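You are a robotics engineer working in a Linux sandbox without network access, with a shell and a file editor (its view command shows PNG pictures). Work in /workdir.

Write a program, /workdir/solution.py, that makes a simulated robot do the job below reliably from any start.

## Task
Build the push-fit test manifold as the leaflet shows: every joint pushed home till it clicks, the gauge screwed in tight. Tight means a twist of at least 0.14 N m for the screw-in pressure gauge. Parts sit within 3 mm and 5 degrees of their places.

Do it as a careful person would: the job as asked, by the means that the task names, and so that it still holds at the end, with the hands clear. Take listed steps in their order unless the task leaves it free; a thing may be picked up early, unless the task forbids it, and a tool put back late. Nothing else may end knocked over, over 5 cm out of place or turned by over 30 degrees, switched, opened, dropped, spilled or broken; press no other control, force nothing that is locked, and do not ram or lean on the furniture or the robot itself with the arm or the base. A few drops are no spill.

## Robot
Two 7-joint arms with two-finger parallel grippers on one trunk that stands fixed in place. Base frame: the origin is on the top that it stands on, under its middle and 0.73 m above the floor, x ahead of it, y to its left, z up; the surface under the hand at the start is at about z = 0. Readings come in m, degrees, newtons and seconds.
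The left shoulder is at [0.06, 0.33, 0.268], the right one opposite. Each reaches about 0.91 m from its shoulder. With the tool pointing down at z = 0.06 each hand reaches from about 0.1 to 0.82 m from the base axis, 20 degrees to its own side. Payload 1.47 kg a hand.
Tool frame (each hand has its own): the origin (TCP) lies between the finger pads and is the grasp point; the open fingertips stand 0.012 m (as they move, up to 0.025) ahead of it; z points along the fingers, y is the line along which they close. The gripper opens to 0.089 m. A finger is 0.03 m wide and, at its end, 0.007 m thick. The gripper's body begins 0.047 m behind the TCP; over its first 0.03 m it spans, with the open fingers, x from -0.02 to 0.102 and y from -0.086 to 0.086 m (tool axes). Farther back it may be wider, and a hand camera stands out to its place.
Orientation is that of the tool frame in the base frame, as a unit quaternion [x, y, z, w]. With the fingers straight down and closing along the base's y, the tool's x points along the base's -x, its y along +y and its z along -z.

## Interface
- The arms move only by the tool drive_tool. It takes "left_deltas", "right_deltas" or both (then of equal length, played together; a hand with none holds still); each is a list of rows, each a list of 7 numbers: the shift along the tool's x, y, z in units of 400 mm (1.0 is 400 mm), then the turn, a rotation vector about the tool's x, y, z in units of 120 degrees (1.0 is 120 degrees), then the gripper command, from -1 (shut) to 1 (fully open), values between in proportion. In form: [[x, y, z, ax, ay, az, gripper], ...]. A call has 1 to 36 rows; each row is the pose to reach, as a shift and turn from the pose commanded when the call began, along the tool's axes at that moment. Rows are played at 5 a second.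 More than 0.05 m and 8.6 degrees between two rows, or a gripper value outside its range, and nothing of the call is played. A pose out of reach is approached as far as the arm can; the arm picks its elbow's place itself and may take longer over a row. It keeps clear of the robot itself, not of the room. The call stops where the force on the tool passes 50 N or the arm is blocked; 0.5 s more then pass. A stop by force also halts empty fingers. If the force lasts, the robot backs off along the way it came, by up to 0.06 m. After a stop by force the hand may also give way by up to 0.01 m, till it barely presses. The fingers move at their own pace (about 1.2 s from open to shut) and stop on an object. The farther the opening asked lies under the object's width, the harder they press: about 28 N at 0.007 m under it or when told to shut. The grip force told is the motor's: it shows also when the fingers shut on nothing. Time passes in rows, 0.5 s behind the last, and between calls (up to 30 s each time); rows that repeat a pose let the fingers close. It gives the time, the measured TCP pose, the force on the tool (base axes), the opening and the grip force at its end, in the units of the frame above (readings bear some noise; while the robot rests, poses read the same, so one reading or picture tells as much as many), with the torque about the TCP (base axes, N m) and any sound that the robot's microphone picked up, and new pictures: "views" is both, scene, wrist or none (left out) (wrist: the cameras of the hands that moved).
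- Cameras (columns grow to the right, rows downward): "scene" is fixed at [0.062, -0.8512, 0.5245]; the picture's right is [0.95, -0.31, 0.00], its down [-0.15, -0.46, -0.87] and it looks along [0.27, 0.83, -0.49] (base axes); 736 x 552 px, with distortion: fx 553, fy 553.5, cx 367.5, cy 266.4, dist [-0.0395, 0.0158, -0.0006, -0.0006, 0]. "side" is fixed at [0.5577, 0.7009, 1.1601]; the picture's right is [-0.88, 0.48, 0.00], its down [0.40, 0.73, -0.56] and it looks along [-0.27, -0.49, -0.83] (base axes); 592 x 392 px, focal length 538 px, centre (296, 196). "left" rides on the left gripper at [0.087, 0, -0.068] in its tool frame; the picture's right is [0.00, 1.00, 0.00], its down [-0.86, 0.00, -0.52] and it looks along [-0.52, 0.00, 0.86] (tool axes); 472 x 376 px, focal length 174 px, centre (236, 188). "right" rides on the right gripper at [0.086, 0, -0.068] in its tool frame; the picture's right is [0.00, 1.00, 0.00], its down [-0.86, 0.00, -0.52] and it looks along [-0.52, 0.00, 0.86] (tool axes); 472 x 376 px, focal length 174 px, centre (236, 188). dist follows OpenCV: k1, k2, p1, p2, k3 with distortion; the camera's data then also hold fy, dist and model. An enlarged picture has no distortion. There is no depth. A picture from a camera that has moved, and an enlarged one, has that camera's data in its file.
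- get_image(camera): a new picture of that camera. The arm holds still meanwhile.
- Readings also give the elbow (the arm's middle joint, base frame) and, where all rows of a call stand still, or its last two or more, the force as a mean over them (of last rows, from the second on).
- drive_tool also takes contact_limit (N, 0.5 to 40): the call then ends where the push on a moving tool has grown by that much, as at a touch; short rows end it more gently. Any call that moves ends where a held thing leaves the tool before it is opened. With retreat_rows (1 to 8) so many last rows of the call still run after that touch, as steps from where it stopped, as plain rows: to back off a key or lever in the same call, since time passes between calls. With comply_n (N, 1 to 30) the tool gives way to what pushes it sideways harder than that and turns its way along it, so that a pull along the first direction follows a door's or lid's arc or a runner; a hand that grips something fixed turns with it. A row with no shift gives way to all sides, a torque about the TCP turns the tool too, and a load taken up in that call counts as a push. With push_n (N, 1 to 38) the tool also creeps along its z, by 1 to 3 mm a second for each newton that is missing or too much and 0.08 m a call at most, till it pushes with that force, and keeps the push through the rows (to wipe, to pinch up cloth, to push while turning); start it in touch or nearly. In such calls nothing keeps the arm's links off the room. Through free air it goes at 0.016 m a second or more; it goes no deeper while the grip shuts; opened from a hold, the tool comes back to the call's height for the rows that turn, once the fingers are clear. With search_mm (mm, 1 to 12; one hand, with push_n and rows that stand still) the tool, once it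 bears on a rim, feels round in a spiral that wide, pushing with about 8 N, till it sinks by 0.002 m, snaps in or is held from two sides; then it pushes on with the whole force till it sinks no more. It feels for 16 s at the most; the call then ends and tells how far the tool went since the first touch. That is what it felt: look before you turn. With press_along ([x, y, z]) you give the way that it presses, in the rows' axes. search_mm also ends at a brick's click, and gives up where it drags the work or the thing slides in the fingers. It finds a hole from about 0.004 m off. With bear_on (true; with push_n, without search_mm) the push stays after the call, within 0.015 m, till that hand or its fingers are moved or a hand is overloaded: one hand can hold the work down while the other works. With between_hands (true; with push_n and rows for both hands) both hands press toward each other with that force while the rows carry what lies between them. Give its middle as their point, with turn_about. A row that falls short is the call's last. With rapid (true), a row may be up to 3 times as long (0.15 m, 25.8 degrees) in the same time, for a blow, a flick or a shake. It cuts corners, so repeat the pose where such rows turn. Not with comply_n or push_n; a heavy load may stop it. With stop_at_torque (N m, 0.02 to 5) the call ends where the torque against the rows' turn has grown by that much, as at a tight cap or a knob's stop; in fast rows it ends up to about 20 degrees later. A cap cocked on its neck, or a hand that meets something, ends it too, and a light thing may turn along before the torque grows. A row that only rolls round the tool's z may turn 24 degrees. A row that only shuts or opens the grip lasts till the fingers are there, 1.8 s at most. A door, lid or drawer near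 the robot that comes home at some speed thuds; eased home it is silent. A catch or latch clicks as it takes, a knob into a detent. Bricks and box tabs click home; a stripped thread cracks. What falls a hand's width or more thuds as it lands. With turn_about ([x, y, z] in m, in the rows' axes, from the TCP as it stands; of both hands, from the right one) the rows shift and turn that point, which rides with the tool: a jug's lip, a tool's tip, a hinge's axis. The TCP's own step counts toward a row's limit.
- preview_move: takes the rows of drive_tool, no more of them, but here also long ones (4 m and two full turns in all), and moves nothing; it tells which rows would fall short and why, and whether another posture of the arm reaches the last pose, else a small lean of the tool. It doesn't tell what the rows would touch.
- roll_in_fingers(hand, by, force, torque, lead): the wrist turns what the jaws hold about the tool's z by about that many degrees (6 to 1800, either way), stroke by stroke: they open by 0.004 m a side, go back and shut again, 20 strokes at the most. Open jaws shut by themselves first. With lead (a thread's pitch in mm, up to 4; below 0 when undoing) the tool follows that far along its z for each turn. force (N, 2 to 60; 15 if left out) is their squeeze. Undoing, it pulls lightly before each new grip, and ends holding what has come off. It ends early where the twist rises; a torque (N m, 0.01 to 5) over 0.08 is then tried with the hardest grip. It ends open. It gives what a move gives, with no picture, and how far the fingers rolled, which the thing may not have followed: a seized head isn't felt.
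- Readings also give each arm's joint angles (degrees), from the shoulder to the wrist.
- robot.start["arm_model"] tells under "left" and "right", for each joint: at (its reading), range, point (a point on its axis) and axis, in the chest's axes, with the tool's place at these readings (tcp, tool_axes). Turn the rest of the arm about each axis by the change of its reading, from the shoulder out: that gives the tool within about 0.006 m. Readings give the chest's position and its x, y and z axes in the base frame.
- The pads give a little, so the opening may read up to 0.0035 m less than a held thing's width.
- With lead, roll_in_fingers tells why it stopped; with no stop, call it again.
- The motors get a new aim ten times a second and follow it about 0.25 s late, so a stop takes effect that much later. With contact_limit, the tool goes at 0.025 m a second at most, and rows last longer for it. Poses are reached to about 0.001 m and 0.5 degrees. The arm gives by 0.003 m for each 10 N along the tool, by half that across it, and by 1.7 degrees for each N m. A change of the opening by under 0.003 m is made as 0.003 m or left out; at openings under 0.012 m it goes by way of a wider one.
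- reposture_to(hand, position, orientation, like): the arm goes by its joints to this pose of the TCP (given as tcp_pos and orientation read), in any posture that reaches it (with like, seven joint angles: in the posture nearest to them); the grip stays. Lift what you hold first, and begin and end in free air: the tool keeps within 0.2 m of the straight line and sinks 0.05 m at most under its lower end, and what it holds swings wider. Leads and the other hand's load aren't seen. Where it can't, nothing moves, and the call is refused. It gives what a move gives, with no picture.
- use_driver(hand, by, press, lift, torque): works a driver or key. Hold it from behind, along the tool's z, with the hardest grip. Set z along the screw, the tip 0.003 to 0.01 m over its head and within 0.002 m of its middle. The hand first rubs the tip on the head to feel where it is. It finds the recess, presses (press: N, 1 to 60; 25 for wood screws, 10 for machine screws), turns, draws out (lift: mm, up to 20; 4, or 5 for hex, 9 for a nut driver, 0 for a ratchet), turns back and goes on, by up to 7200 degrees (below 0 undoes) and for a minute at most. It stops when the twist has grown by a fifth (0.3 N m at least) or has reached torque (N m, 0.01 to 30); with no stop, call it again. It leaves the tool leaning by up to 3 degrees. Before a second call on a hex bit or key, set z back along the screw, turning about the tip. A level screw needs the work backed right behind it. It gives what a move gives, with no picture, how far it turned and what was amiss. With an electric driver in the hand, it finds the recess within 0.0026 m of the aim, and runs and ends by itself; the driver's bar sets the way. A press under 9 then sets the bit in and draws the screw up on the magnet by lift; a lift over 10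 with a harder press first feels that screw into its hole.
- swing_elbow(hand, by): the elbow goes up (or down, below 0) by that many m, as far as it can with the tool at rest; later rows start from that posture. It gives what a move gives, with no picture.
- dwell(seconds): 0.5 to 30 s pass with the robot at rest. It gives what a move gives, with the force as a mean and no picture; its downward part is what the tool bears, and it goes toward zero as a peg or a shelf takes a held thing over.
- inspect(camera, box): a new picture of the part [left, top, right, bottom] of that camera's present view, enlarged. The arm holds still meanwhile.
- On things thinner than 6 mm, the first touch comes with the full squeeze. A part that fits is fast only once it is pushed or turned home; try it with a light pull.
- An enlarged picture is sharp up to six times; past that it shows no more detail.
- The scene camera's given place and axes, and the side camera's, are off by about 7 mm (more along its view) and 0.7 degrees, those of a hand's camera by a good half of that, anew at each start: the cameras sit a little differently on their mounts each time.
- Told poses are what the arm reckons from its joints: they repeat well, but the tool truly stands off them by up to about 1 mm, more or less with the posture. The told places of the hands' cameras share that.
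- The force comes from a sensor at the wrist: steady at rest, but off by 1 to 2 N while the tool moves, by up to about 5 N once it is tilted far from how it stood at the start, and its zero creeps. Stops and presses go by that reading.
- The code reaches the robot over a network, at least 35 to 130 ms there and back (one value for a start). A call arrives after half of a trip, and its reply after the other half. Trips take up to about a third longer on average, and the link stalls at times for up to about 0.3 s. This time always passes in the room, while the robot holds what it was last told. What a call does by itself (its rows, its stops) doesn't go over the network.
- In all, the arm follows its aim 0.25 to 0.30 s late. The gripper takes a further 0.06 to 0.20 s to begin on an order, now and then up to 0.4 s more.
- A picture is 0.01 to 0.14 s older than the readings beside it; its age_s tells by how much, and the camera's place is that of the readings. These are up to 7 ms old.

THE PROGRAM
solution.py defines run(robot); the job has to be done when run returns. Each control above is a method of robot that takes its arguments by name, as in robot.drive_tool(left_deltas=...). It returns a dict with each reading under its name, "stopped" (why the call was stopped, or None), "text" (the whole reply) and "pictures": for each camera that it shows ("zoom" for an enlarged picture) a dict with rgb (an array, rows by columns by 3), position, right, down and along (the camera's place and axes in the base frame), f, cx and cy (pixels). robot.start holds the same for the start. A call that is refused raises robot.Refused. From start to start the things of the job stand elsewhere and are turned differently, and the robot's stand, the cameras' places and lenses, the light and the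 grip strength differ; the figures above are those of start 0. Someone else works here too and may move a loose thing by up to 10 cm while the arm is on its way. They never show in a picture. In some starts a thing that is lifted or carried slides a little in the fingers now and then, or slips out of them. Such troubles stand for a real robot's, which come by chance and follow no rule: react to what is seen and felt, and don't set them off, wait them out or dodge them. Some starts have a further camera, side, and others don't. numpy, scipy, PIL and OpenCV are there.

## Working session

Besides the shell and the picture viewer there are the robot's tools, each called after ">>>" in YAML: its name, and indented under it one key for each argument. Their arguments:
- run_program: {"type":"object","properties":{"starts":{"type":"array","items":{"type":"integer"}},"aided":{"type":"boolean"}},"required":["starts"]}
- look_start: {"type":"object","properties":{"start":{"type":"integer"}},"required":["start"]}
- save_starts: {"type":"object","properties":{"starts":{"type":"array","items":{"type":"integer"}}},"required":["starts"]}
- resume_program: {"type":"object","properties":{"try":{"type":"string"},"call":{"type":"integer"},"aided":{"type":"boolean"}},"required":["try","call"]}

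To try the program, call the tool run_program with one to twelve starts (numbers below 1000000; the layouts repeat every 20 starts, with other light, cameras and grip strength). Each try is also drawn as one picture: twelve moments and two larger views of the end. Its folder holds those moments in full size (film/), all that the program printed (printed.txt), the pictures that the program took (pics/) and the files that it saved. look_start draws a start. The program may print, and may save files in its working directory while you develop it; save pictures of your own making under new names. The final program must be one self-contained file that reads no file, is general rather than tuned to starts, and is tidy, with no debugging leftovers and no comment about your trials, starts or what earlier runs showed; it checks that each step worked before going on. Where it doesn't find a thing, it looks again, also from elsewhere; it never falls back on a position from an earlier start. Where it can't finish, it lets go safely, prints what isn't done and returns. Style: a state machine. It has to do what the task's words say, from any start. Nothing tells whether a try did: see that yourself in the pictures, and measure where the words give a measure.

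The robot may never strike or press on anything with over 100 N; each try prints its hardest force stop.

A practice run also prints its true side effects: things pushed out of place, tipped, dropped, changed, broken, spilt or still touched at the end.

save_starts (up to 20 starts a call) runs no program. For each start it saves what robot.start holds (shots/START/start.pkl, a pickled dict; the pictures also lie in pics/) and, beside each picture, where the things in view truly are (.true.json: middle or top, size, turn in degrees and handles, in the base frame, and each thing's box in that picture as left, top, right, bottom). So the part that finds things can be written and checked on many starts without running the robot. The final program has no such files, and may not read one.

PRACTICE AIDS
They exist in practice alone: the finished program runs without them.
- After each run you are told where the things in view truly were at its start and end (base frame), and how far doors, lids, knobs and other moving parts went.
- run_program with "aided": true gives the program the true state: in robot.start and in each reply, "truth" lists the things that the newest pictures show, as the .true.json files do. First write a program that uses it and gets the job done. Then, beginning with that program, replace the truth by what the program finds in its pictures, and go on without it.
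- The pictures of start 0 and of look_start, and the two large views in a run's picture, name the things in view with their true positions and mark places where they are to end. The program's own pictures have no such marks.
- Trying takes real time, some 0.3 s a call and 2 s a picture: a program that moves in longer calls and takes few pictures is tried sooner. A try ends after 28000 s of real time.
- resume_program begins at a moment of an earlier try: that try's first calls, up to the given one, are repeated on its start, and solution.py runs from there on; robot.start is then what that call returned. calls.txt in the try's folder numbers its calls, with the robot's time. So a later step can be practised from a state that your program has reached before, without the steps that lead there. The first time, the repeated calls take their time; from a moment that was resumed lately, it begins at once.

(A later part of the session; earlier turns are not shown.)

```bash
cd /workdir && cat src/30_arm.py src/60_hand.py
```

```text
# ---------------------------------------------------------------------------
# The arms: kinematics (batched over postures, in radians) and keeping clear
# ---------------------------------------------------------------------------

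FULL_OPENING = 0.0888
CAMERA_IN_TOOL = frame((0.0865, 0, -0.067), np.transpose([(0, 1, 0), (-0.856, 0, -0.517), (-0.517, 0, 0.856)]))
MAST = [cylinder(52, 0, 70), box((-125, 72), (-35, 35), (0, 110)), box((-250, 20), (-25, 25), (0, 1200))]


def fingertip(opening):
    """How far the fingertips stand ahead of the TCP: the fingers swing on 55 mm links."""
    return np.sqrt(0.055 ** 2 - (opening / 2 - 0.0089) ** 2) - 0.030


def gripper_spheres(opening):
    """Rows of (x, y, z, radius) in the tool frame; all but the pads bear a safety margin."""
    half, tip = opening / 2 / MM, fingertip(opening) / MM
    joint = np.array([half + 11, tip - 43])
    knuckle = np.array([60 + 0.45 * half, -42 - 0.5 * half])
    finger = [(x, half + 3.5, tip - back, 3.5) for x in (-11.5, -4, 4, 11.5) for back in (3.5, 11, 22, 33)]
    finger += [(x, half + 6.5, tip - back, 6.5) for x in (-3, 3) for back in (16.5, 27, 38)]
    finger += [(0, *(joint + share * (knuckle - joint)), 11) for share in (0, 0.33, 0.66, 0.9)]
    finger += [(0, 30, -65, 26), (0, 26, -100, 33), (0, 15, -140, 44)]
    rest = [(0, 0, -65, 26), (0, 0, -180, 52), (-43, 0, -103, 29), (93.5, 0, -82, 27), (70, 0, -103, 13),
            (52, 0, -117, 13)]
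    return np.vstack([finger, np.multiply(finger, (1, -1, 1, 1)), rest]) * MM


def load_spheres(part, in_tool):
    """Spheres that cover a held part."""
    radius = 0.025 if len(part.solids) > 1 else part.radius
    heights = np.linspace(0.5 * part.radius, part.length - 0.5 * part.radius, 2 + int(part.length / 0.015))
    return np.c_[carry(in_tool, np.outer(heights, UP)), np.full(len(heights), radius)]


def place_spheres(poses, spheres):
    return spheres[:, :3] @ np.swapaxes(poses[..., :3, :3], -1, -2) + poses[..., None, :3, 3]


def gap(solids, centres, radii, reach=0.05):
    """Least distance from each set of spheres (last axis) to the solids, up to reach."""
    flat = np.ascontiguousarray(centres.reshape(-1, 3).T, np.float32)
    sizes = np.broadcast_to(np.float32(radii), centres.shape[:-1]).ravel()
    least, lowest = np.full(len(sizes), reach, np.float32), flat[2] - sizes
    for solid in solids:
        half = solid.half[[0, 0, 2]] if solid.round else solid.half
        near = np.flatnonzero(lowest < np.float32(solid.pose[2, 3] + np.abs(solid.pose[2, :3]) @ half + reach))
        back = np.float32(inverse(solid.pose))
        local = np.abs(back[:3, :3] @ flat.take(near, 1) + back[:3, 3:])
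        if solid.round:
            local[0] = np.sqrt(local[0] ** 2 + local[1] ** 2)
        beyond = local - np.float32(solid.half[:, None])
        distance = np.sqrt((np.maximum(beyond, 0) ** 2).sum(0)) + np.minimum(beyond.max(0), 0)
        least[near] = np.minimum(least[near], distance - sizes[near])
    return least.reshape(centres.shape[:-1]).min(-1).astype(float)


class Arm:
    def __init__(self, start, side):
        model = start['arm_model'][side]
        chest = frame(start['chest position'], np.transpose(start['chest axes']))
        self.model_posture = np.radians(model['at'])
        self.low, self.high = np.radians(model['range']).T
        self.points = carry(chest, model['point'])
        self.axes = unit(np.array(model['axis']) @ chest[:3, :3].T)
        self.cross = np.cross(np.eye(3), self.axes[:, None])
        self.tool = chest @ frame(model['tcp'], Rotation.from_matrix(np.transpose(model['tool_axes'])).as_matrix())
        self.shoulder, upper, elbow, wrist = self.points[[1, 2, 3, 5]]
        forearm = wrist + self.axes[4] * ((elbow - wrist) @ self.axes[4])
        self.link_spheres = (
            [(2, self.shoulder + share * (upper - self.shoulder), 0.07) for share in (0.35, 0.55, 0.75)]
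            + [(2, elbow, 0.095)]
            + [(3, forearm + share * (wrist - forearm), 0.062) for share in (0.15, 0.35, 0.55, 0.72, 0.87)]
            + [(4, wrist, 0.082)]
            + [(6, carry(self.tool, [0, 0, -back]), 0.056) for back in (0.22, 0.265)])
        foot = shift(*self.shoulder[:2])
        self.column = [cylinder(64, 0, 12, foot), cylinder(52, 0, 200, foot), cylinder(95, 190, 330, foot),
                       box((-100, 0), (-35, 35), (0, 70), foot)]

    def links(self, postures):
        """How each link stands displaced from the model's posture: (..., 7, 4, 4)."""
        angles = (postures - self.model_posture)[..., None, None]
        rotations = np.eye(3) + np.sin(angles) * self.cross + (1 - np.cos(angles)) * (self.cross @ self.cross)
        links = np.zeros(postures.shape + (4, 4))
        links[..., :3, :3] = rotations
        links[..., :3, 3] = self.points - (rotations @ self.points[..., None])[..., 0]
        links[..., 3, 3] = 1
        for joint in range(1, 7):
            links[..., joint, :, :] = links[..., joint - 1, :, :] @ links[..., joint, :, :]
        return links

    def tcp(self, postures):
        return self.links(postures)[..., 6, :, :] @ self.tool

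    def spheres(self, postures):
        links = self.links(postures)
        centres = [links[..., link, :3, :3] @ centre + links[..., link, :3, 3] for link, centre, _ in self.link_spheres]
        return np.stack(centres, -2), np.array([radius for _, _, radius in self.link_spheres])

    def solve(self, goals, postures, rounds=8, free=np.ones(7)):
        """Least joint motion toward the goals, as the robot itself follows rows. Also: which arrived."""
        for _ in range(rounds):
            links = self.links(postures)
            tcp = links[:, 6] @ self.tool
            axes = (links[..., :3, :3] @ self.axes[..., None])[..., 0]
            points = (links[..., :3, :3] @ self.points[..., None])[..., 0] + links[..., :3, 3]
            jacobian = np.concatenate([np.cross(axes, tcp[:, None, :3, 3] - points), 0.3 * axes], -1) * free[:, None]
            twist = Rotation.from_matrix(goals[..., :3, :3] @ np.swapaxes(tcp[:, :3, :3], 1, 2)).as_rotvec()
            error = np.c_[goals[..., :3, 3] - tcp[:, :3, 3], 0.3 * twist]
            normal = np.swapaxes(jacobian, 1, 2) @ jacobian + 1e-4 * np.eye(6)
            step = (jacobian @ np.linalg.solve(normal, error[..., None]))[..., 0]
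            postures = postures + step / np.maximum(1, np.abs(step).max(1, keepdims=True) / 0.6)
        return postures, np.linalg.norm(error, axis=1) < 0.001

    def postures_for(self, goals):
        """Different postures that reach each goal, with the goal's index for each."""
        variants = np.radians([(0, -10, swivel, 120, roll, bend, 0) for swivel in (0, -50, 50)
                               for roll, bend in ((0, 70), (110, 70), (-110, 70), (0, -50))])
        index = np.repeat(np.arange(len(goals)), len(variants))
        seeds = np.tile(variants, (len(goals), 1))
        wrists = (goals @ [0, 0, -0.25, 1])[index, :3] - self.shoulder
        seeds[:, 0] = np.arctan2(wrists[:, 1], wrists[:, 0]) * np.sign(self.axes[0, 2]) - seeds[:, 2]
        apart = np.swapaxes(self.tcp(seeds), 1, 2)[:, :3, :3] @ goals[index, :3, :3]
        handedness = np.sign(self.axes[6] @ self.tool[:3, 2])
        seeds[:, 6] = handedness * np.arctan2(apart[:, 1, 0] - apart[:, 0, 1], apart[:, 0, 0] + apart[:, 1, 1])
        postures, arrived = self.solve(goals[index], seeds, 18, np.array([1, 1, 0, 1, 1, 1, 1.0]))
        postures = np.radians(wrapped(np.degrees(postures)))
        keep = np.flatnonzero(arrived & self.comfortable(postures))
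        _, first = np.unique(np.c_[index[keep], np.round(postures[keep] / 0.1)], axis=0, return_index=True)
        return postures[keep[first]], index[keep[first]]

    def comfortable(self, postures):
        """Away from the joints' stops, from a stretched elbow and from a straight or folded wrist."""
        degrees = np.degrees(postures)
        inside = ((postures > self.low + 0.12) & (postures < self.high - 0.12)).all(-1)
        return (inside & (np.abs(degrees[..., 0]) < 140) & (degrees[..., 3] > 25) & (degrees[..., 3] < 165)
                & (np.abs(degrees[..., 5]) > 18) & (degrees[..., 5] < 145))

    def strain(self, postures):
        """How awkward a posture is: 0 for an easy one, about 1 for a poor one."""
        degrees = np.degrees(postures)
        to_stop = np.degrees(np.minimum(postures - self.low, self.high - postures)).min(-1)
        return (np.abs(degrees[..., 2]) / 300 + 0.3 * (degrees[..., 5] < 0) + np.maximum(0, 25 - to_stop) / 40
                + np.maximum(0, 40 - np.abs(degrees[..., 5])) / 40 + np.maximum(0, degrees[..., 5] - 115) / 50
                + np.maximum(0, degrees[..., 3] - 145) / 40 + np.maximum(0, 50 - degrees[..., 3]) / 40)

    def clearance(self, postures, solids, hand_spheres):
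        """Least gap of the arm and its hand to the solids and to the arm's own column and upper arm."""
        centres, radii = self.spheres(postures)
        hand, sizes = place_spheres(self.tcp(postures), hand_spheres), hand_spheres[:, 3]
        bulky = sizes > 0.02
        own = np.linalg.norm(hand[..., bulky, None, :] - centres[..., None, :7, :], axis=-1)
        return np.minimum.reduce([gap(solids, centres, radii), gap(solids + self.column, hand, sizes),
                                  gap(self.column, centres[..., 6:, :], radii[6:]),
                                  (own - sizes[bulky, None] - radii[:7]).min((-1, -2)) + 0.02])

    def glides(self, start, end, solids, hand_spheres, margin):
        """Whether the straight way in the joints is clear, and tame enough for reposture_to."""
        way = np.linspace(start, end, 3 + int(np.abs(end - start).max() / 0.045))
        places = self.tcp(way)[:, :3, 3]
        chord = places[-1] - places[0]
        share = np.clip((places - places[0]) @ chord / max(chord @ chord, 1e-9), 0, 1)
        if np.linalg.norm(places - places[0] - np.outer(share, chord), axis=1).max() > 0.17:
            return False
        if places[:, 2].min() < places[[0, -1], 2].min() - 0.04:
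            return False
        clearance = self.clearance(way, solids, hand_spheres)
        from_start = np.linalg.norm(places - places[0], axis=1)
        from_end = np.linalg.norm(places - places[-1], axis=1)
        needed = np.minimum(margin, np.minimum(clearance[0] + 0.15 * from_start, clearance[-1] + 0.15 * from_end))
        return bool((clearance >= needed - 0.001).all())

    def route(self, start, end, solids, hand_spheres, random, direct=True, margin=0.025):
        """Postures to pass on a clear way from start to end (the last is end), or None."""
        if direct and self.glides(start, end, solids, hand_spheres, margin):
            return [end]
        for spread in (0.25, 0.6):
            ends = np.array([start, end] * 3)
            raised = self.tcp(ends)
            raised[:, 2, 3] += np.repeat([0.06, 0.13, 0.22], 2)
            between = start + random.random((70, 7)) ** 0.5 * (end - start) * random.random((70, 1)) * 1.3
            nodes = np.vstack([self.solve(raised, ends)[0], between + random.normal(0, spread, between.shape)])
            nodes = nodes[self.comfortable(nodes) & (self.clearance(nodes, solids, hand_spheres) > margin)]
            nodes = np.vstack([start, end, nodes])
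            cost = np.abs(nodes[:, None] - nodes).max(-1) + 0.3 * np.linalg.norm(nodes[:, None] - nodes, axis=-1) + 1
            cost[0, 1] = cost[1, 0] = np.inf
            passed = set()
            for _ in range(150):
                lengths, before = dijkstra(cost, indices=0, return_predecessors=True)
                if np.isinf(lengths[1]):
                    break
                path = [1]
                while path[0] != 0:
                    path.insert(0, before[path[0]])
                for leg in zip(path, path[1:]):
                    if leg not in passed and not self.glides(*nodes[list(leg)], solids, hand_spheres, margin):
                        cost[leg] = cost[leg[::-1]] = np.inf
                        break
                    passed.add(leg)
                else:
                    return list(nodes[path[1:]])
        return None


# ---------------------------------------------------------------------------
# The hands: commands, readings and pictures
# ---------------------------------------------------------------------------

class Link:
    """Passes calls to the robot and keeps the newest readings."""

    def __init__(self, robot):
        self.robot, self.reading, self.clicks = robot, dict(robot.start), 0

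    def call(self, control, **arguments):
        try:
            reply = getattr(self.robot, control)(**arguments)
        except self.robot.Refused as refusal:
            raise Setback(f'{control} was refused: {refusal}') from refusal
        self.reading.update(reply)
        heard = [line for line in reply['text'].splitlines() if line.startswith('heard')]
        self.clicks += any('snap' in line or 'click' in line for line in heard)
        return reply


def as_piece(solid, colour, spare=0):
    x, y, z = solid.half / MM + spare
    if solid.round:
        return lathe(colour, (-z, x), (z, x), sides=14, at=solid.pose)
    return block(colour, (-x, x), (-y, y), (-z, z), at=solid.pose)


def finger_solids(side, opening):
    """A finger's pad, the block behind it and the room that its links take, in the tool frame."""
    half, tip = opening / 2 / MM, fingertip(opening) / MM
    return [box((-15, 15), side * np.array([half, half + 7]), (tip - 39, tip)),
            box((-9, 9), side * np.array([half + 1, half + 14]), (tip - 50, tip - 9)),
            box((-16, 16), side * np.array([half + 2, 90]), (-70, tip - 35))]


class GripUnknown(Unknown):
    def __init__(self, hand, shifts, turns):
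        super().__init__(hand, 'in_tool', shifts, turns)
        self.tool = hand.pose

    def put(self, amounts):
        super().put(amounts)
        self.owner.load.pose = self.tool @ self.owner.in_tool


class Hand:
    def __init__(self, link, side):
        self.link, self.side, self.other = link, side, None
        self.arm, self.lens = Arm(link.reading, side), Lens()
        picture = link.reading['pictures'][side]
        self.focal, self.centre = picture['f'], np.array([picture['cx'], picture['cy']])
        self.picture_size = np.array(picture['rgb'].shape[1::-1])
        self.aim = self.pose                # the pose last commanded
        self.opening = FULL_OPENING         # the opening last commanded
        self.rest = None                    # the posture in which it waits, out of the other's way
        self.load = self.in_tool = None     # the held part and its pose in the tool frame

    def read(self, name):
        return np.array(self.link.reading[f'{self.side}_{name}'])

    @property
    def pose(self):
        return frame(self.read('tcp_pos'), Rotation.from_quat(self.read('orientation')).as_matrix())

    @property
    def posture(self):
        return np.radians(self.read('joint angles'))

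    @property
    def width(self):
        return float(self.read('width'))

    def is_near(self, pose):
        return (np.linalg.norm((self.pose - pose)[:3, 3]) < 0.03
                and np.linalg.norm(rotation_vector(inverse(self.pose) @ pose)) < 22)

    def spheres(self):
        gripper = gripper_spheres(self.width)
        return gripper if self.load is None else np.vstack([gripper, load_spheres(self.load, self.in_tool)])

    def solids(self, posture=None):
        """This arm as an obstacle for the other: its column and links, and as the last three its fingers."""
        posture = self.posture if posture is None else posture
        centres, radii = self.arm.spheres(posture)
        bulky = gripper_spheres(self.width)
        bulky = np.vstack([bulky[bulky[:, 3] > 0.02], [(0, y, -0.015 - 0.4 * abs(y), 0.043) for y in (-0.05, 0, 0.05)]])
        centres, radii = np.vstack([centres, place_spheres(self.arm.tcp(posture), bulky)]), np.r_[radii, bulky[:, 3]]
        return self.arm.column + [cylinder(0.9 * radius, -0.8 * radius, 0.8 * radius, shift(*centre))
                                  for centre, radius in zip(centres, radii / MM)]

    def update(self):
        if self.load is not None:
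            self.load.pose = self.pose @ self.in_tool

    def play(self, poses, **options):
        """Plays the poses as rows. Says whether they were played to the end."""
        back, grip = inverse(self.aim), float(np.clip(2 * self.opening / FULL_OPENING - 1, -1, 1))
        rows = [[*((back @ pose)[:3, 3] / 0.4).tolist(), *(rotation_vector(back @ pose) / 120).tolist(), grip]
                for pose in poses]
        reply = self.link.call('drive_tool', **{f'{self.side}_deltas': rows}, **options)
        whole = not reply['stopped'] and 'out of reach' not in reply['text']
        self.aim = poses[-1] if whole and 'push_n' not in options else self.pose
        self.update()
        return whole

    def move(self, goal, stride=0.04, rest=0, **options):
        """Goes straight to the goal, by the stride each row, and rests there for so many rows."""
        start = self.aim
        way, twist = goal[:3, 3] - start[:3, 3], np.radians(rotation_vector(inverse(start) @ goal))
        count = max(1, int(np.ceil(max(np.linalg.norm(way) / stride, np.degrees(np.linalg.norm(twist)) / 8))))
        poses = [shift(*way * share) @ start @ nudge(np.r_[0, 0, 0, twist * share])
                 for share in np.r_[np.arange(1, count + 1) / count, np.ones(rest)]]
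        batch = max(1, min(36, int(170 / max(np.degrees(np.linalg.norm(twist)) / count, 1))))
        return all(self.play(poses[first:first + batch], **options) for first in range(0, len(poses), batch))

    def reposture(self, posture, pose):
        reply = self.link.call('reposture_to', hand=self.side, position=pose[:3, 3].tolist(),
                               orientation=Rotation.from_matrix(pose[:3, :3]).as_quat().tolist(),
                               like=np.degrees(posture).tolist())
        self.aim = self.pose if reply['stopped'] else pose
        self.update()
        if reply['stopped']:
            raise Setback(f'the {self.side} arm was stopped on its way: {reply["stopped"]}')

    def set_opening(self, opening):
        if abs(opening - self.opening) > 0.001:
            self.opening = opening
            self.play([self.aim])

    def take(self, part):
        """The closing pads have centred the part and laid its axis along them."""
        in_tool = inverse(self.pose) @ part.pose
        axis = in_tool[:3, 2]
        if abs(axis[1]) < 0.7:
            held = carry(in_tool, UP * (-in_tool[:3, 3] @ axis))
            swing = nudge(np.r_[0, 0, 0, np.cross(axis, unit(axis * (1, 0, 1)))])
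            in_tool = shift(*held * (1, 0, 1)) @ swing @ shift(*-held) @ in_tool
        self.load, self.in_tool, part.front, part.sunk = part, in_tool, 2, 0
        self.update()

    def grip_unknown(self, shifts, turns):
        """How the load sits in the fingers: it can slide and turn between the pads, but hardly across them."""
        return GripUnknown(self, (shifts, 0.5, shifts), (0.25, turns, 0.25))

    def forget_load(self):
        if self.load is not None:
            self.load.front = 0
        self.load = self.in_tool = None

    def gripper_seen_from(self, eye):
        """The fingers, before or behind what they hold, and the housing."""
        pose, bodies = self.pose, []
        for side in (-1, 1):
            pieces = map(as_piece, finger_solids(side, self.width), ('black', 'black', 'hidden'))
            before = side * carry(inverse(pose), eye)[1] > self.width / 2
            bodies.append(Body('finger', list(pieces), [], pose=pose, front=3 if before else 1))
        return bodies + [Body('housing', [block('hidden', (-25, 25), (-54, 54), (-64, -42))], [], pose=pose, front=3)]

    def scenery(self):
        """What this hand's camera sees of the robot."""
        solids = MAST + self.solids()[:len(self.arm.column) + 4] + self.other.solids()[:-3]
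        robot = Body('robot', [as_piece(solid, 'hidden', 8) for solid in solids], [], pose=np.eye(4))
        eye = (self.pose @ CAMERA_IN_TOOL)[:3, 3]
        own = [replace(body, front=4) if self.load is None else body for body in self.gripper_seen_from(eye)]
        return [robot] + self.other.gripper_seen_from(eye) + own

    def zoom(self, box):
        return self.link.call('inspect', camera=self.side, box=[int(edge) for edge in box])['pictures']['zoom']

    def look(self, points, border):
        """An enlarged picture that takes in the points and a border (m) round them."""
        local = carry(inverse(self.pose @ CAMERA_IN_TOOL @ self.lens.correction), np.atleast_2d(points))
        depths = np.maximum(local[:, 2:], 0.02)
        pixels, spare = self.centre + self.focal * local[:, :2] / depths, self.focal * border / depths
        low, high = (pixels - spare).min(0), (pixels + spare).max(0)
        size = self.picture_size * np.clip(((high - low) / self.picture_size).max(), 1 / 6, 1)
        corner = np.clip((low + high - size) / 2, 0, self.picture_size - size)
        return View.of(self.zoom(np.r_[corner, corner + size]), self.lens, self.scenery())

    def overview(self, scale=3):
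        """The whole picture, with its upper middle pieced together from enlarged ones."""
        picture = self.link.call('get_image', camera=self.side)['pictures'][self.side]
        if not self.lens.white.any():
            ahead = np.array([(x, y, 0) for x in np.arange(0.12, 0.42, 0.004) for y in np.arange(-0.5, 0.5, 0.004)])
            pixels = View.of(picture, self.lens).project(ahead).astype(int)
            self.lens.balance(picture['rgb'], pixels[((pixels > 0) & (pixels < self.picture_size)).all(1)])
        whole = cv2.resize(picture['rgb'], None, fx=scale, fy=scale, interpolation=cv2.INTER_CUBIC).astype(np.float32)
        tile = self.picture_size // scale
        for column, row in itertools.product((-1, 0), (0, 1)):
            corner = np.array([self.picture_size[0] // 2 + column * tile[0], row * tile[1]])
            sharp = self.zoom(np.r_[corner, corner + tile])
            ratio = scale * picture['f'] / sharp['f']
            offset = (scale * np.array([picture['cx'], picture['cy']]) - 0.5
                      - ratio * (np.array([sharp['cx'], sharp['cy']]) - 0.5))
            patch = cv2.warpAffine(sharp['rgb'].astype(np.float32), np.c_[ratio * np.eye(2), offset], whole.shape[1::-1],
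                                   borderMode=cv2.BORDER_REPLICATE)
            area = np.s_[scale * corner[1]:scale * (corner[1] + tile[1]), scale * corner[0]:scale * (corner[0] + tile[0])]
            whole[area] = patch[area] * np.median(whole[area] / np.maximum(patch[area], 1))
        enlarged = {key: scale * picture[key] for key in ('f', 'cx', 'cy')}
        return View.of({**picture, **enlarged, 'rgb': whole}, self.lens, self.scenery())
```

```bash
cd /workdir && cat src/70_planner.py
```

```text
# ---------------------------------------------------------------------------
# Planning: how to hold a part, with which hand, and from which side to mount it
# ---------------------------------------------------------------------------

LIFT = 0.10         # the straight way down to a part and up again
HOVER = 0.015       # the gap between a held part and its joint while they are lined up
DRAW_BACK = 0.05    # how far the fingers draw back from a mounted part


@dataclass
class Joint:
    """Where a part goes: the middle of the mouth it meets, and how deep the two overlap when home."""
    mouth: np.ndarray
    depth: float
    heading: float      # of the dots' side, which the shut-off valve's lever must face

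    def place(self, height, heading=0.0):
        """The pose of an upright part whose end stands so high above the mouth."""
        return shift(*self.mouth + height * UP) @ turn('z', heading)


@dataclass(eq=False)
class Grasp:
    pose: np.ndarray    # the tool in the part's frame, before any roll about the part's axis
    width: float
    pitch: float        # the tool's pitch when the part stands upright; None if it holds the part's two ends
    cost: float


@dataclass
class Move:
    """A hand's way to a goal: by its joints to a posture above, and from there straight down."""
    hand: Hand
    goal: np.ndarray
    above: np.ndarray
    posture: np.ndarray
    cost: float
    opening: float = 0.0
    grasp: Grasp = None


def grasps_of(part):
    """Ways to lay the pads on the part. The bite is how far a pad reaches past the part's axis."""
    grasps, steps = [], np.arange(-50, 50, 0.5)
    for (first, last, radius), pitch in itertools.product(part.grips, range(-180, 180, 15)):
        tip, upright = fingertip(2 * radius * MM) / MM, tool_pose((0, 0, 0), 0, pitch)
        axis, side = upright[2, :3], upright[0, :3] * (1 if upright[0, 2] >= 0 else -1)
        farthest = max(np.dot(side, (x, 0, z)) for x in (-15, 15) for z in (tip, tip - 37))
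        for bite in sorted({min(15, part.radius / MM - 1.8), min(15, max(5.7, part.radius / MM - 5)), 15, 20}):
            line = side * (farthest - bite) + np.outer(steps, axis)
            chord = line[(np.abs(line[:, 0]) <= 15) & (line[:, 2] <= tip) & (line[:, 2] >= tip - 37)]
            half = len(chord) / 4
            for height in np.arange(first - 10, last + 14.1, max(2.0, (last - first) / 15)) if half else ():
                low, high = max(height - half, first), min(height + half, last)
                if high - low >= 9:
                    origin = chord.mean(0) - height * axis
                    cost = 0.4 * (1 - min(high - low, 20) / 20) + 0.006 * (low + high) / 2 + 0.015 * abs(bite - 15)
                    cost += 0.003 * abs(height - (low + high) / 2)
                    grasps.append(Grasp(upright @ shift(*-origin * MM), 2 * radius * MM, pitch, cost))
    if part.length < 0.076 and part.name != 'gauge':
        for bite in (part.radius - 0.002, part.radius / 2):
            across = shift(z=part.length / 2) @ turn('y', -90) @ turn('z', 90)
            grasps.append(Grasp(across @ shift(z=bite - fingertip(part.length)), part.length, None, 1.0 - 10 * bite))
    return grasps


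def downward(tools):
    """Which tool poses suit work on the table: fingers well down, and closing nearly level."""
    return (tools[..., 2, 2] < -0.55) & (np.abs(tools[..., 2, 1]) < 0.38)


def rolls_of(pose):
    """Rolls about a part's axis; for a lying part, one of them turns its x straight up."""
    first = bearing(pose[2, :2]) if abs(pose[2, 2]) < 0.9 else -bearing(pose[:2, 0]) * np.sign(pose[2, 2])
    return np.array([turn('z', first + roll) for roll in range(0, 360, 15)])


def nearby(solids, place, distance):
    return [solid for solid in solids if gap([solid], place[None], 0.0, distance) < distance]


def lifted(poses, height):
    return shift(z=height) @ poses


def eye_point(target, azimuth, slant, distance):
    return target + distance * (turn('z', azimuth) @ turn('y', slant))[:3, 2]


def in_sight(solids, eyes, points, beyond, margin):
    """For each eye, whether its line to the point is clear, from so far beyond the point on."""
    lengths = np.linalg.norm(eyes - points, axis=1)
    steps = np.geomspace(beyond + 0.02, lengths + 0.02, 40).T - 0.02
    return gap(solids, np.reshape(points, (-1, 1, 3)) + steps[..., None] * unit(eyes - points)[:, None], margin, 0.005) > 0


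class Planner:
    def __init__(self, bench, hands):
        self.bench, self.hands = bench, hands
        self.grasps = {name: grasps_of(part) for name, part in bench.parts.items()}

    def obstacles(self, hand, *without):
        """The other arm counts where it rests, or, if it holds a part, with room to mount it and draw back."""
        other = hand.other
        if other.load is None:
            return self.bench.solids(*without) + other.solids(other.rest)
        seated = lifted(other.pose, -HOVER - 0.025)
        postures, _ = other.arm.solve(np.array([seated, seated @ shift(z=-DRAW_BACK)]), np.array([other.posture] * 2))
        return self.bench.solids(*without) + [solid for posture in (other.posture, *postures) for solid in other.solids(posture)]

    def reach(self, hand, goals, costs, lift, gripper, load=None, without=(), margin=0.0):
        """The feasible moves to the goals, cheapest first. The load's spheres count only above the goal."""
        if not len(goals):
            return []
        arm, solids = hand.arm, self.obstacles(hand, *without)
        postures, index = arm.postures_for(goals)
        strain = np.zeros(len(index))
        for share in (0, 0.33, 0.66, 1) if lift else (1,):
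            if not len(index):
                return []
            postures, arrived = arm.solve(lifted(goals[index], share * lift), postures, 4)
            spheres = gripper if load is None or share < 1 else np.vstack([gripper, load])
            clearance = arm.clearance(postures, solids, spheres)
            keep = arrived & arm.comfortable(postures) & (clearance > margin)
            strain = np.maximum(strain, arm.strain(postures) + (share == 1) * np.maximum(0, 0.02 - clearance) * 15)
            postures, index, strain = postures[keep], index[keep], strain[keep]
        total = np.asarray(costs)[index] + strain + 0.06 * np.abs(postures - hand.posture).max(1)
        return [Move(hand, goals[index[k]], lifted(goals[index[k]], lift), postures[k], total[k], grasp=index[k])
                for k in np.argsort(total)]

    def mounting_tools(self, part, in_part, width, joint, headings):
        """Tool poses with the part home in the joint, and which of them the opened gripper has room for."""
        tools = np.array([joint.place(-joint.depth, heading) @ in_part for heading in headings])
        gripper = gripper_spheres(min(width + 0.012, FULL_OPENING))
        solids = nearby(self.bench.solids(part), joint.mouth, 0.35)
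        clearance = gap(solids, place_spheres(tools, gripper), gripper[:, 3])
        closed = gripper_spheres(width)
        return tools, (clearance > 0.002) & (gap(solids, place_spheres(tools, closed), closed[:, 3]) > 0.002)

    def mountings(self, hand, part, in_part, width, joint):
        """Moves that bring a part, held by the tool pose in_part, over its joint and down into it."""
        headings = joint.heading + np.arange(-180, 180, 15)
        tools, free = self.mounting_tools(part, in_part, width, joint, headings)
        costs = 0.5 * (headings != joint.heading) * (part.name == 'shut-off valve')
        gripper = gripper_spheres(min(width + 0.012, FULL_OPENING))
        return self.reach(hand, tools[free], costs[free], joint.depth + HOVER, gripper,
                          load_spheres(part, inverse(in_part)), (part,), 0.001)

    def clear_grasps(self, part, pose, grasps):
        """For a part at the pose: (cost, grasp, tool pose, opening) of the best grasp for each tool direction."""
        rolls = rolls_of(pose)
        tools = pose @ rolls[None] @ np.array([grasp.pose for grasp in grasps])[:, None]
        which, roll = np.nonzero(downward(tools))
        tools, middle = tools[which, roll], carry(pose, [0, 0, part.length / 2])
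        widths = np.array([grasp.width for grasp in grasps])[which]
        own = [Solid(pose @ solid.pose, solid.half, solid.round) for solid in part.solids]
        columns = [solid for hand in self.hands for solid in hand.arm.column]
        table, *others = self.bench.solids(part) + columns
        others = nearby(others, middle, 0.3)
        costs, openings = np.full(len(tools), np.inf), np.zeros(len(tools))
        for width in np.unique(widths):
            closed = gripper_spheres(width + 0.002)
            alive = np.flatnonzero(widths == width)
            centres = place_spheres(tools[alive], closed)
            alive = alive[(gap(own, centres, closed[:, 3]) > 0) & (gap([table], centres, closed[:, 3]) > 0.001)]
            centres = place_spheres(tools[alive], closed)
            alive = alive[gap(others, centres, closed[:, 3]) > 0.0005]
            for spare, penalty in ((0.010, 0.0), (0.006, 0.15), (0.0035, 0.4), (0.002, 0.9)):
                opening = min(width + 2 * spare, FULL_OPENING)
                gripper = gripper_spheres(opening)
                clearance = np.minimum.reduce([gap(others + own, place_spheres(lifted(tools[alive], height), gripper),
                                                   gripper[:, 3]) + 0.1 * height for height in (0, 0.012, 0.03)])
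                cost = np.where(clearance > 0.0008, penalty + np.maximum(0, 0.004 - clearance) * 150, np.inf)
                better = cost < costs[alive]
                costs[alive[better]], openings[alive[better]] = cost[better], opening
                alive = alive[costs[alive] > 0.15]
        costs += np.array([grasp.cost for grasp in grasps])[which] + 2.0 * np.abs(tools[:, 2, 1])
        best = {}
        for k in np.argsort(costs)[:np.isfinite(costs).sum()]:
            best.setdefault((grasps[which[k]].pitch, roll[k]), (costs[k], grasps[which[k]], tools[k], openings[k]))
        return list(best.values())

    def picks(self, part, pose, grasps, extra_cost, hands):
        """Moves that take the part at the pose by one of the grasps, cheapest first."""
        poses = [pose] + [pose @ shift(z=part.length) @ turn('x', 180)] * (part.name == 'yellow pipe')
        choices = [choice for each in poses for choice in self.clear_grasps(part, each, grasps)] if grasps else []
        moves = []
        for hand, opening in itertools.product(hands, {choice[3] for choice in choices}):
            some = [choice for choice in choices if choice[3] == opening]
            costs = [cost + extra_cost(grasp, tool) for cost, grasp, tool, _ in some]
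            for move in self.reach(hand, np.array([choice[2] for choice in some]), costs, LIFT,
                                   gripper_spheres(opening), without=(part,)):
                move.opening, move.grasp = opening, some[move.grasp][1]
                move.cost -= 0.35 * hand.is_near(move.above)
                moves.append(move)
        return sorted(moves, key=lambda move: move.cost)

    def direct_pick(self, part, pose, joint, hands):
        """The best way to take the part so that the same hand can mount it, or None."""
        limit = 0 if part.name == 'gauge' else 90
        headings = joint.heading + np.arange(0, 360, 45)
        grasps = [grasp for grasp in self.grasps[part.name] if grasp.pitch is not None and abs(grasp.pitch) <= limit]
        tools = np.array([[joint.place(-joint.depth, heading) @ grasp.pose for heading in headings] for grasp in grasps])
        solids, roomy = nearby(self.bench.solids(part), joint.mouth, 0.12), np.zeros(len(grasps), bool)
        for width in {grasp.width for grasp in grasps}:
            some, closed = np.array([grasp.width == width for grasp in grasps]), gripper_spheres(width)
            roomy[some] = (gap(solids, place_spheres(tools[some], closed), closed[:, 3]) > 0.004).any(1)
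        standing = abs(pose[2, 2]) > 0.7

        def tilt_cost(grasp, _):
            return abs(grasp.pitch) / 40 if standing else min(abs(grasp.pitch + 50) / 120, 0.4)

        best, mountings = None, {}
        for move in self.picks(part, pose, list(itertools.compress(grasps, roomy)), tilt_cost, hands):
            if best is not None and move.cost > best.cost or len(mountings) > 24:
                break
            key = move.hand, move.grasp
            if key not in mountings:
                found = self.mountings(move.hand, part, move.grasp.pose, move.grasp.width, joint)
                mountings[key] = move.hand.arm.strain(found[0].posture) if found else np.inf
            move.cost += mountings[key]
            if np.isfinite(move.cost) and (best is None or move.cost < best.cost):
                best = move
        return best

    def staging_spots(self, part):
        """Free places on the table, the roomiest first."""
        solids = self.bench.solids(part)[1:] + [solid for hand in self.hands for solid in hand.arm.column]
        places = np.array([(x, y, 0.003) for x in np.arange(0.12, 0.6, 0.02) for y in np.arange(-0.56, 0.57, 0.02)])
        places = places[[self.bench.on_table(place, 0.1) for place in places]]
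        room = gap(solids, places[:, None], 0.0, 0.11)
        reach = np.min([np.abs(np.linalg.norm((places - hand.arm.shoulder)[:, :2], axis=1) - 0.4)
                        for hand in self.hands], axis=0)
        spots = []
        for k in np.argsort(0.15 * reach - room):
            if room[k] > 0.05 and all(np.linalg.norm(places[k] - other) > 0.15 for other in spots):
                spots.append(places[k])
        return spots[:5]

    def stagings(self, hand, part, in_part, width, spots):
        """Moves that set a part, held by the tool pose in_part, down at one of the spots."""
        stances = [stance for place in spots for stance in self.bench.staged_stances(part, place)]
        levered = part.name == 'shut-off valve'
        poses = np.array([stance @ roll for stance in stances for roll in rolls_of(stance)])
        tools = poses @ in_part
        keep = downward(tools) & (np.abs(tools[:, 2, 1]) < 0.13) & ((poses[:, 2, 0] > -0.3) | (not levered))
        gripper = gripper_spheres(min(width + 0.016, FULL_OPENING))
        poses, tools = poses[keep], tools[keep]
        keep = gap(self.bench.solids(part), place_spheres(tools, gripper), gripper[:, 3]) > -0.001
        poses, tools = poses[keep], tools[keep]
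        costs = 1 + tools[:, 2, 2] + levered * np.abs(poses[:, 2, 0]) + 0.5 * (poses[:, 2, 2] < 0.7)
        return self.reach(hand, tools, costs, LIFT, gripper, load_spheres(part, inverse(in_part)), (part,), -0.001)

    def useful_staging(self, hand, part, in_part, width, joint):
        """The best way to set the held part down so that some hand can then take and mount it, or None."""
        tried = []
        for move in self.stagings(hand, part, in_part, width, self.staging_spots(part)):
            pose = move.goal @ inverse(in_part)
            if any(np.linalg.norm(pose[:3, 3] - other[:3, 3]) < 0.07 and pose[:3, 2] @ other[:3, 2] > 0.8 for other in tried):
                continue
            tried.append(pose)
            follow_up = self.direct_pick(part, pose, joint, self.hands)
            if follow_up is not None and follow_up.cost < 1.2 + 0.2 * len(tried):
                return move
            if len(tried) > 14:
                break
        return None

    def staging_pick(self, part, hands):
        """The best way to take a part that has to be set down and taken anew, or None."""
        def usefulness(grasp, tool):
            return 1 + tool[2, 2]

        spots, tried = self.staging_spots(part), set()
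        for move in self.picks(part, part.pose, self.grasps[part.name], usefulness, hands):
            if (move.hand, move.grasp) not in tried and len(tried) < 20:
                tried.add((move.hand, move.grasp))
                if self.stagings(move.hand, part, inverse(part.pose) @ move.goal, move.grasp.width, spots):
                    return move
        return None

    def aimings(self, hand, target, eyes, costs):
        """Moves that bring the hand's camera to one of the eyes, facing the target."""
        goals, totals = [], []
        for eye, cost in zip(eyes, costs):
            azimuth, slant = bearing(eye - target), np.degrees(np.arccos(unit(eye - target)[2]))
            for yaw, pitch, more in ((180, 19 - slant, 0), (180, 38 - slant, 0.15), (0, 15 + slant, 0.15)):
                goals.append(tool_pose(eye, azimuth + yaw, pitch) @ shift(*-CAMERA_IN_TOOL[:3, 3]))
                totals.append(cost + more)
        return self.reach(hand, np.array(goals), totals, 0, hand.spheres(), without=(hand.load,), margin=0.018)

    def viewpoints(self, hand, target, distance, azimuths, slants):
        """Moves that give a clear view of the target; the first azimuths and slants are preferred."""
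        eyes = np.array([eye_point(target, azimuth, slant, distance + more)
                         for azimuth in azimuths for slant in slants for more in (0, 0.08)])
        costs = np.array([0.02 * i + 0.1 * j + more
                          for i in range(len(azimuths)) for j in range(len(slants)) for more in (0, 0.4)])
        costs += 2 * ~in_sight(self.obstacles(hand) + hand.arm.column, eyes, target, 0.05, 0.012)
        return self.aimings(hand, target, eyes, costs)

    def side_views(self, holder, host, joint):
        """Moves that let the free hand watch the held part and its joint from across the holder's line of sight."""
        part, watcher = holder.load, holder.other
        grid = np.array(list(itertools.product(range(0, 360, 12), (80, 68, 56), (0.24, 0.33, 0.44))))
        eyes = np.array([eye_point(joint.mouth, *row) for row in grid])
        across = unit(np.cross(UP, eyes - joint.mouth))
        fingers = [Solid(holder.pose @ solid.pose, solid.half, False)
                   for side in (-1, 1) for solid in finger_solids(side, holder.width)]
        solids = self.bench.solids(part, host)[1:] + holder.solids()[:-3] + watcher.arm.column + fingers
        radius, seen = min(part.radius, 0.012) - 0.002, {}
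        for height, side in itertools.product((-HOVER - 0.004, 0.002, 0.012, part.length - 0.003), (-1, 1)):
            points = joint.mouth + (HOVER + height) * UP + side * (radius if height > 0 else 0.007) * across
            seen.setdefault(height, []).append(in_sight(solids, eyes, points, 0.002, 0.0))
        mouth, end, nut, top = (np.mean(sides, 0) for sides in seen.values())
        crosswise = np.abs(across @ np.cross(UP, holder.pose[:3, 1]))
        worth = crosswise * mouth * (0.35 * np.sqrt(end) + 0.35 * np.sqrt(nut) + 0.3 * top)
        costs = 3 * (1 - worth) + 1.5 * grid[:, 2] + 0.008 * (80 - grid[:, 1])
        return self.aimings(watcher, joint.mouth + HOVER * UP, eyes[worth > 0.15], costs[worth > 0.15])
```

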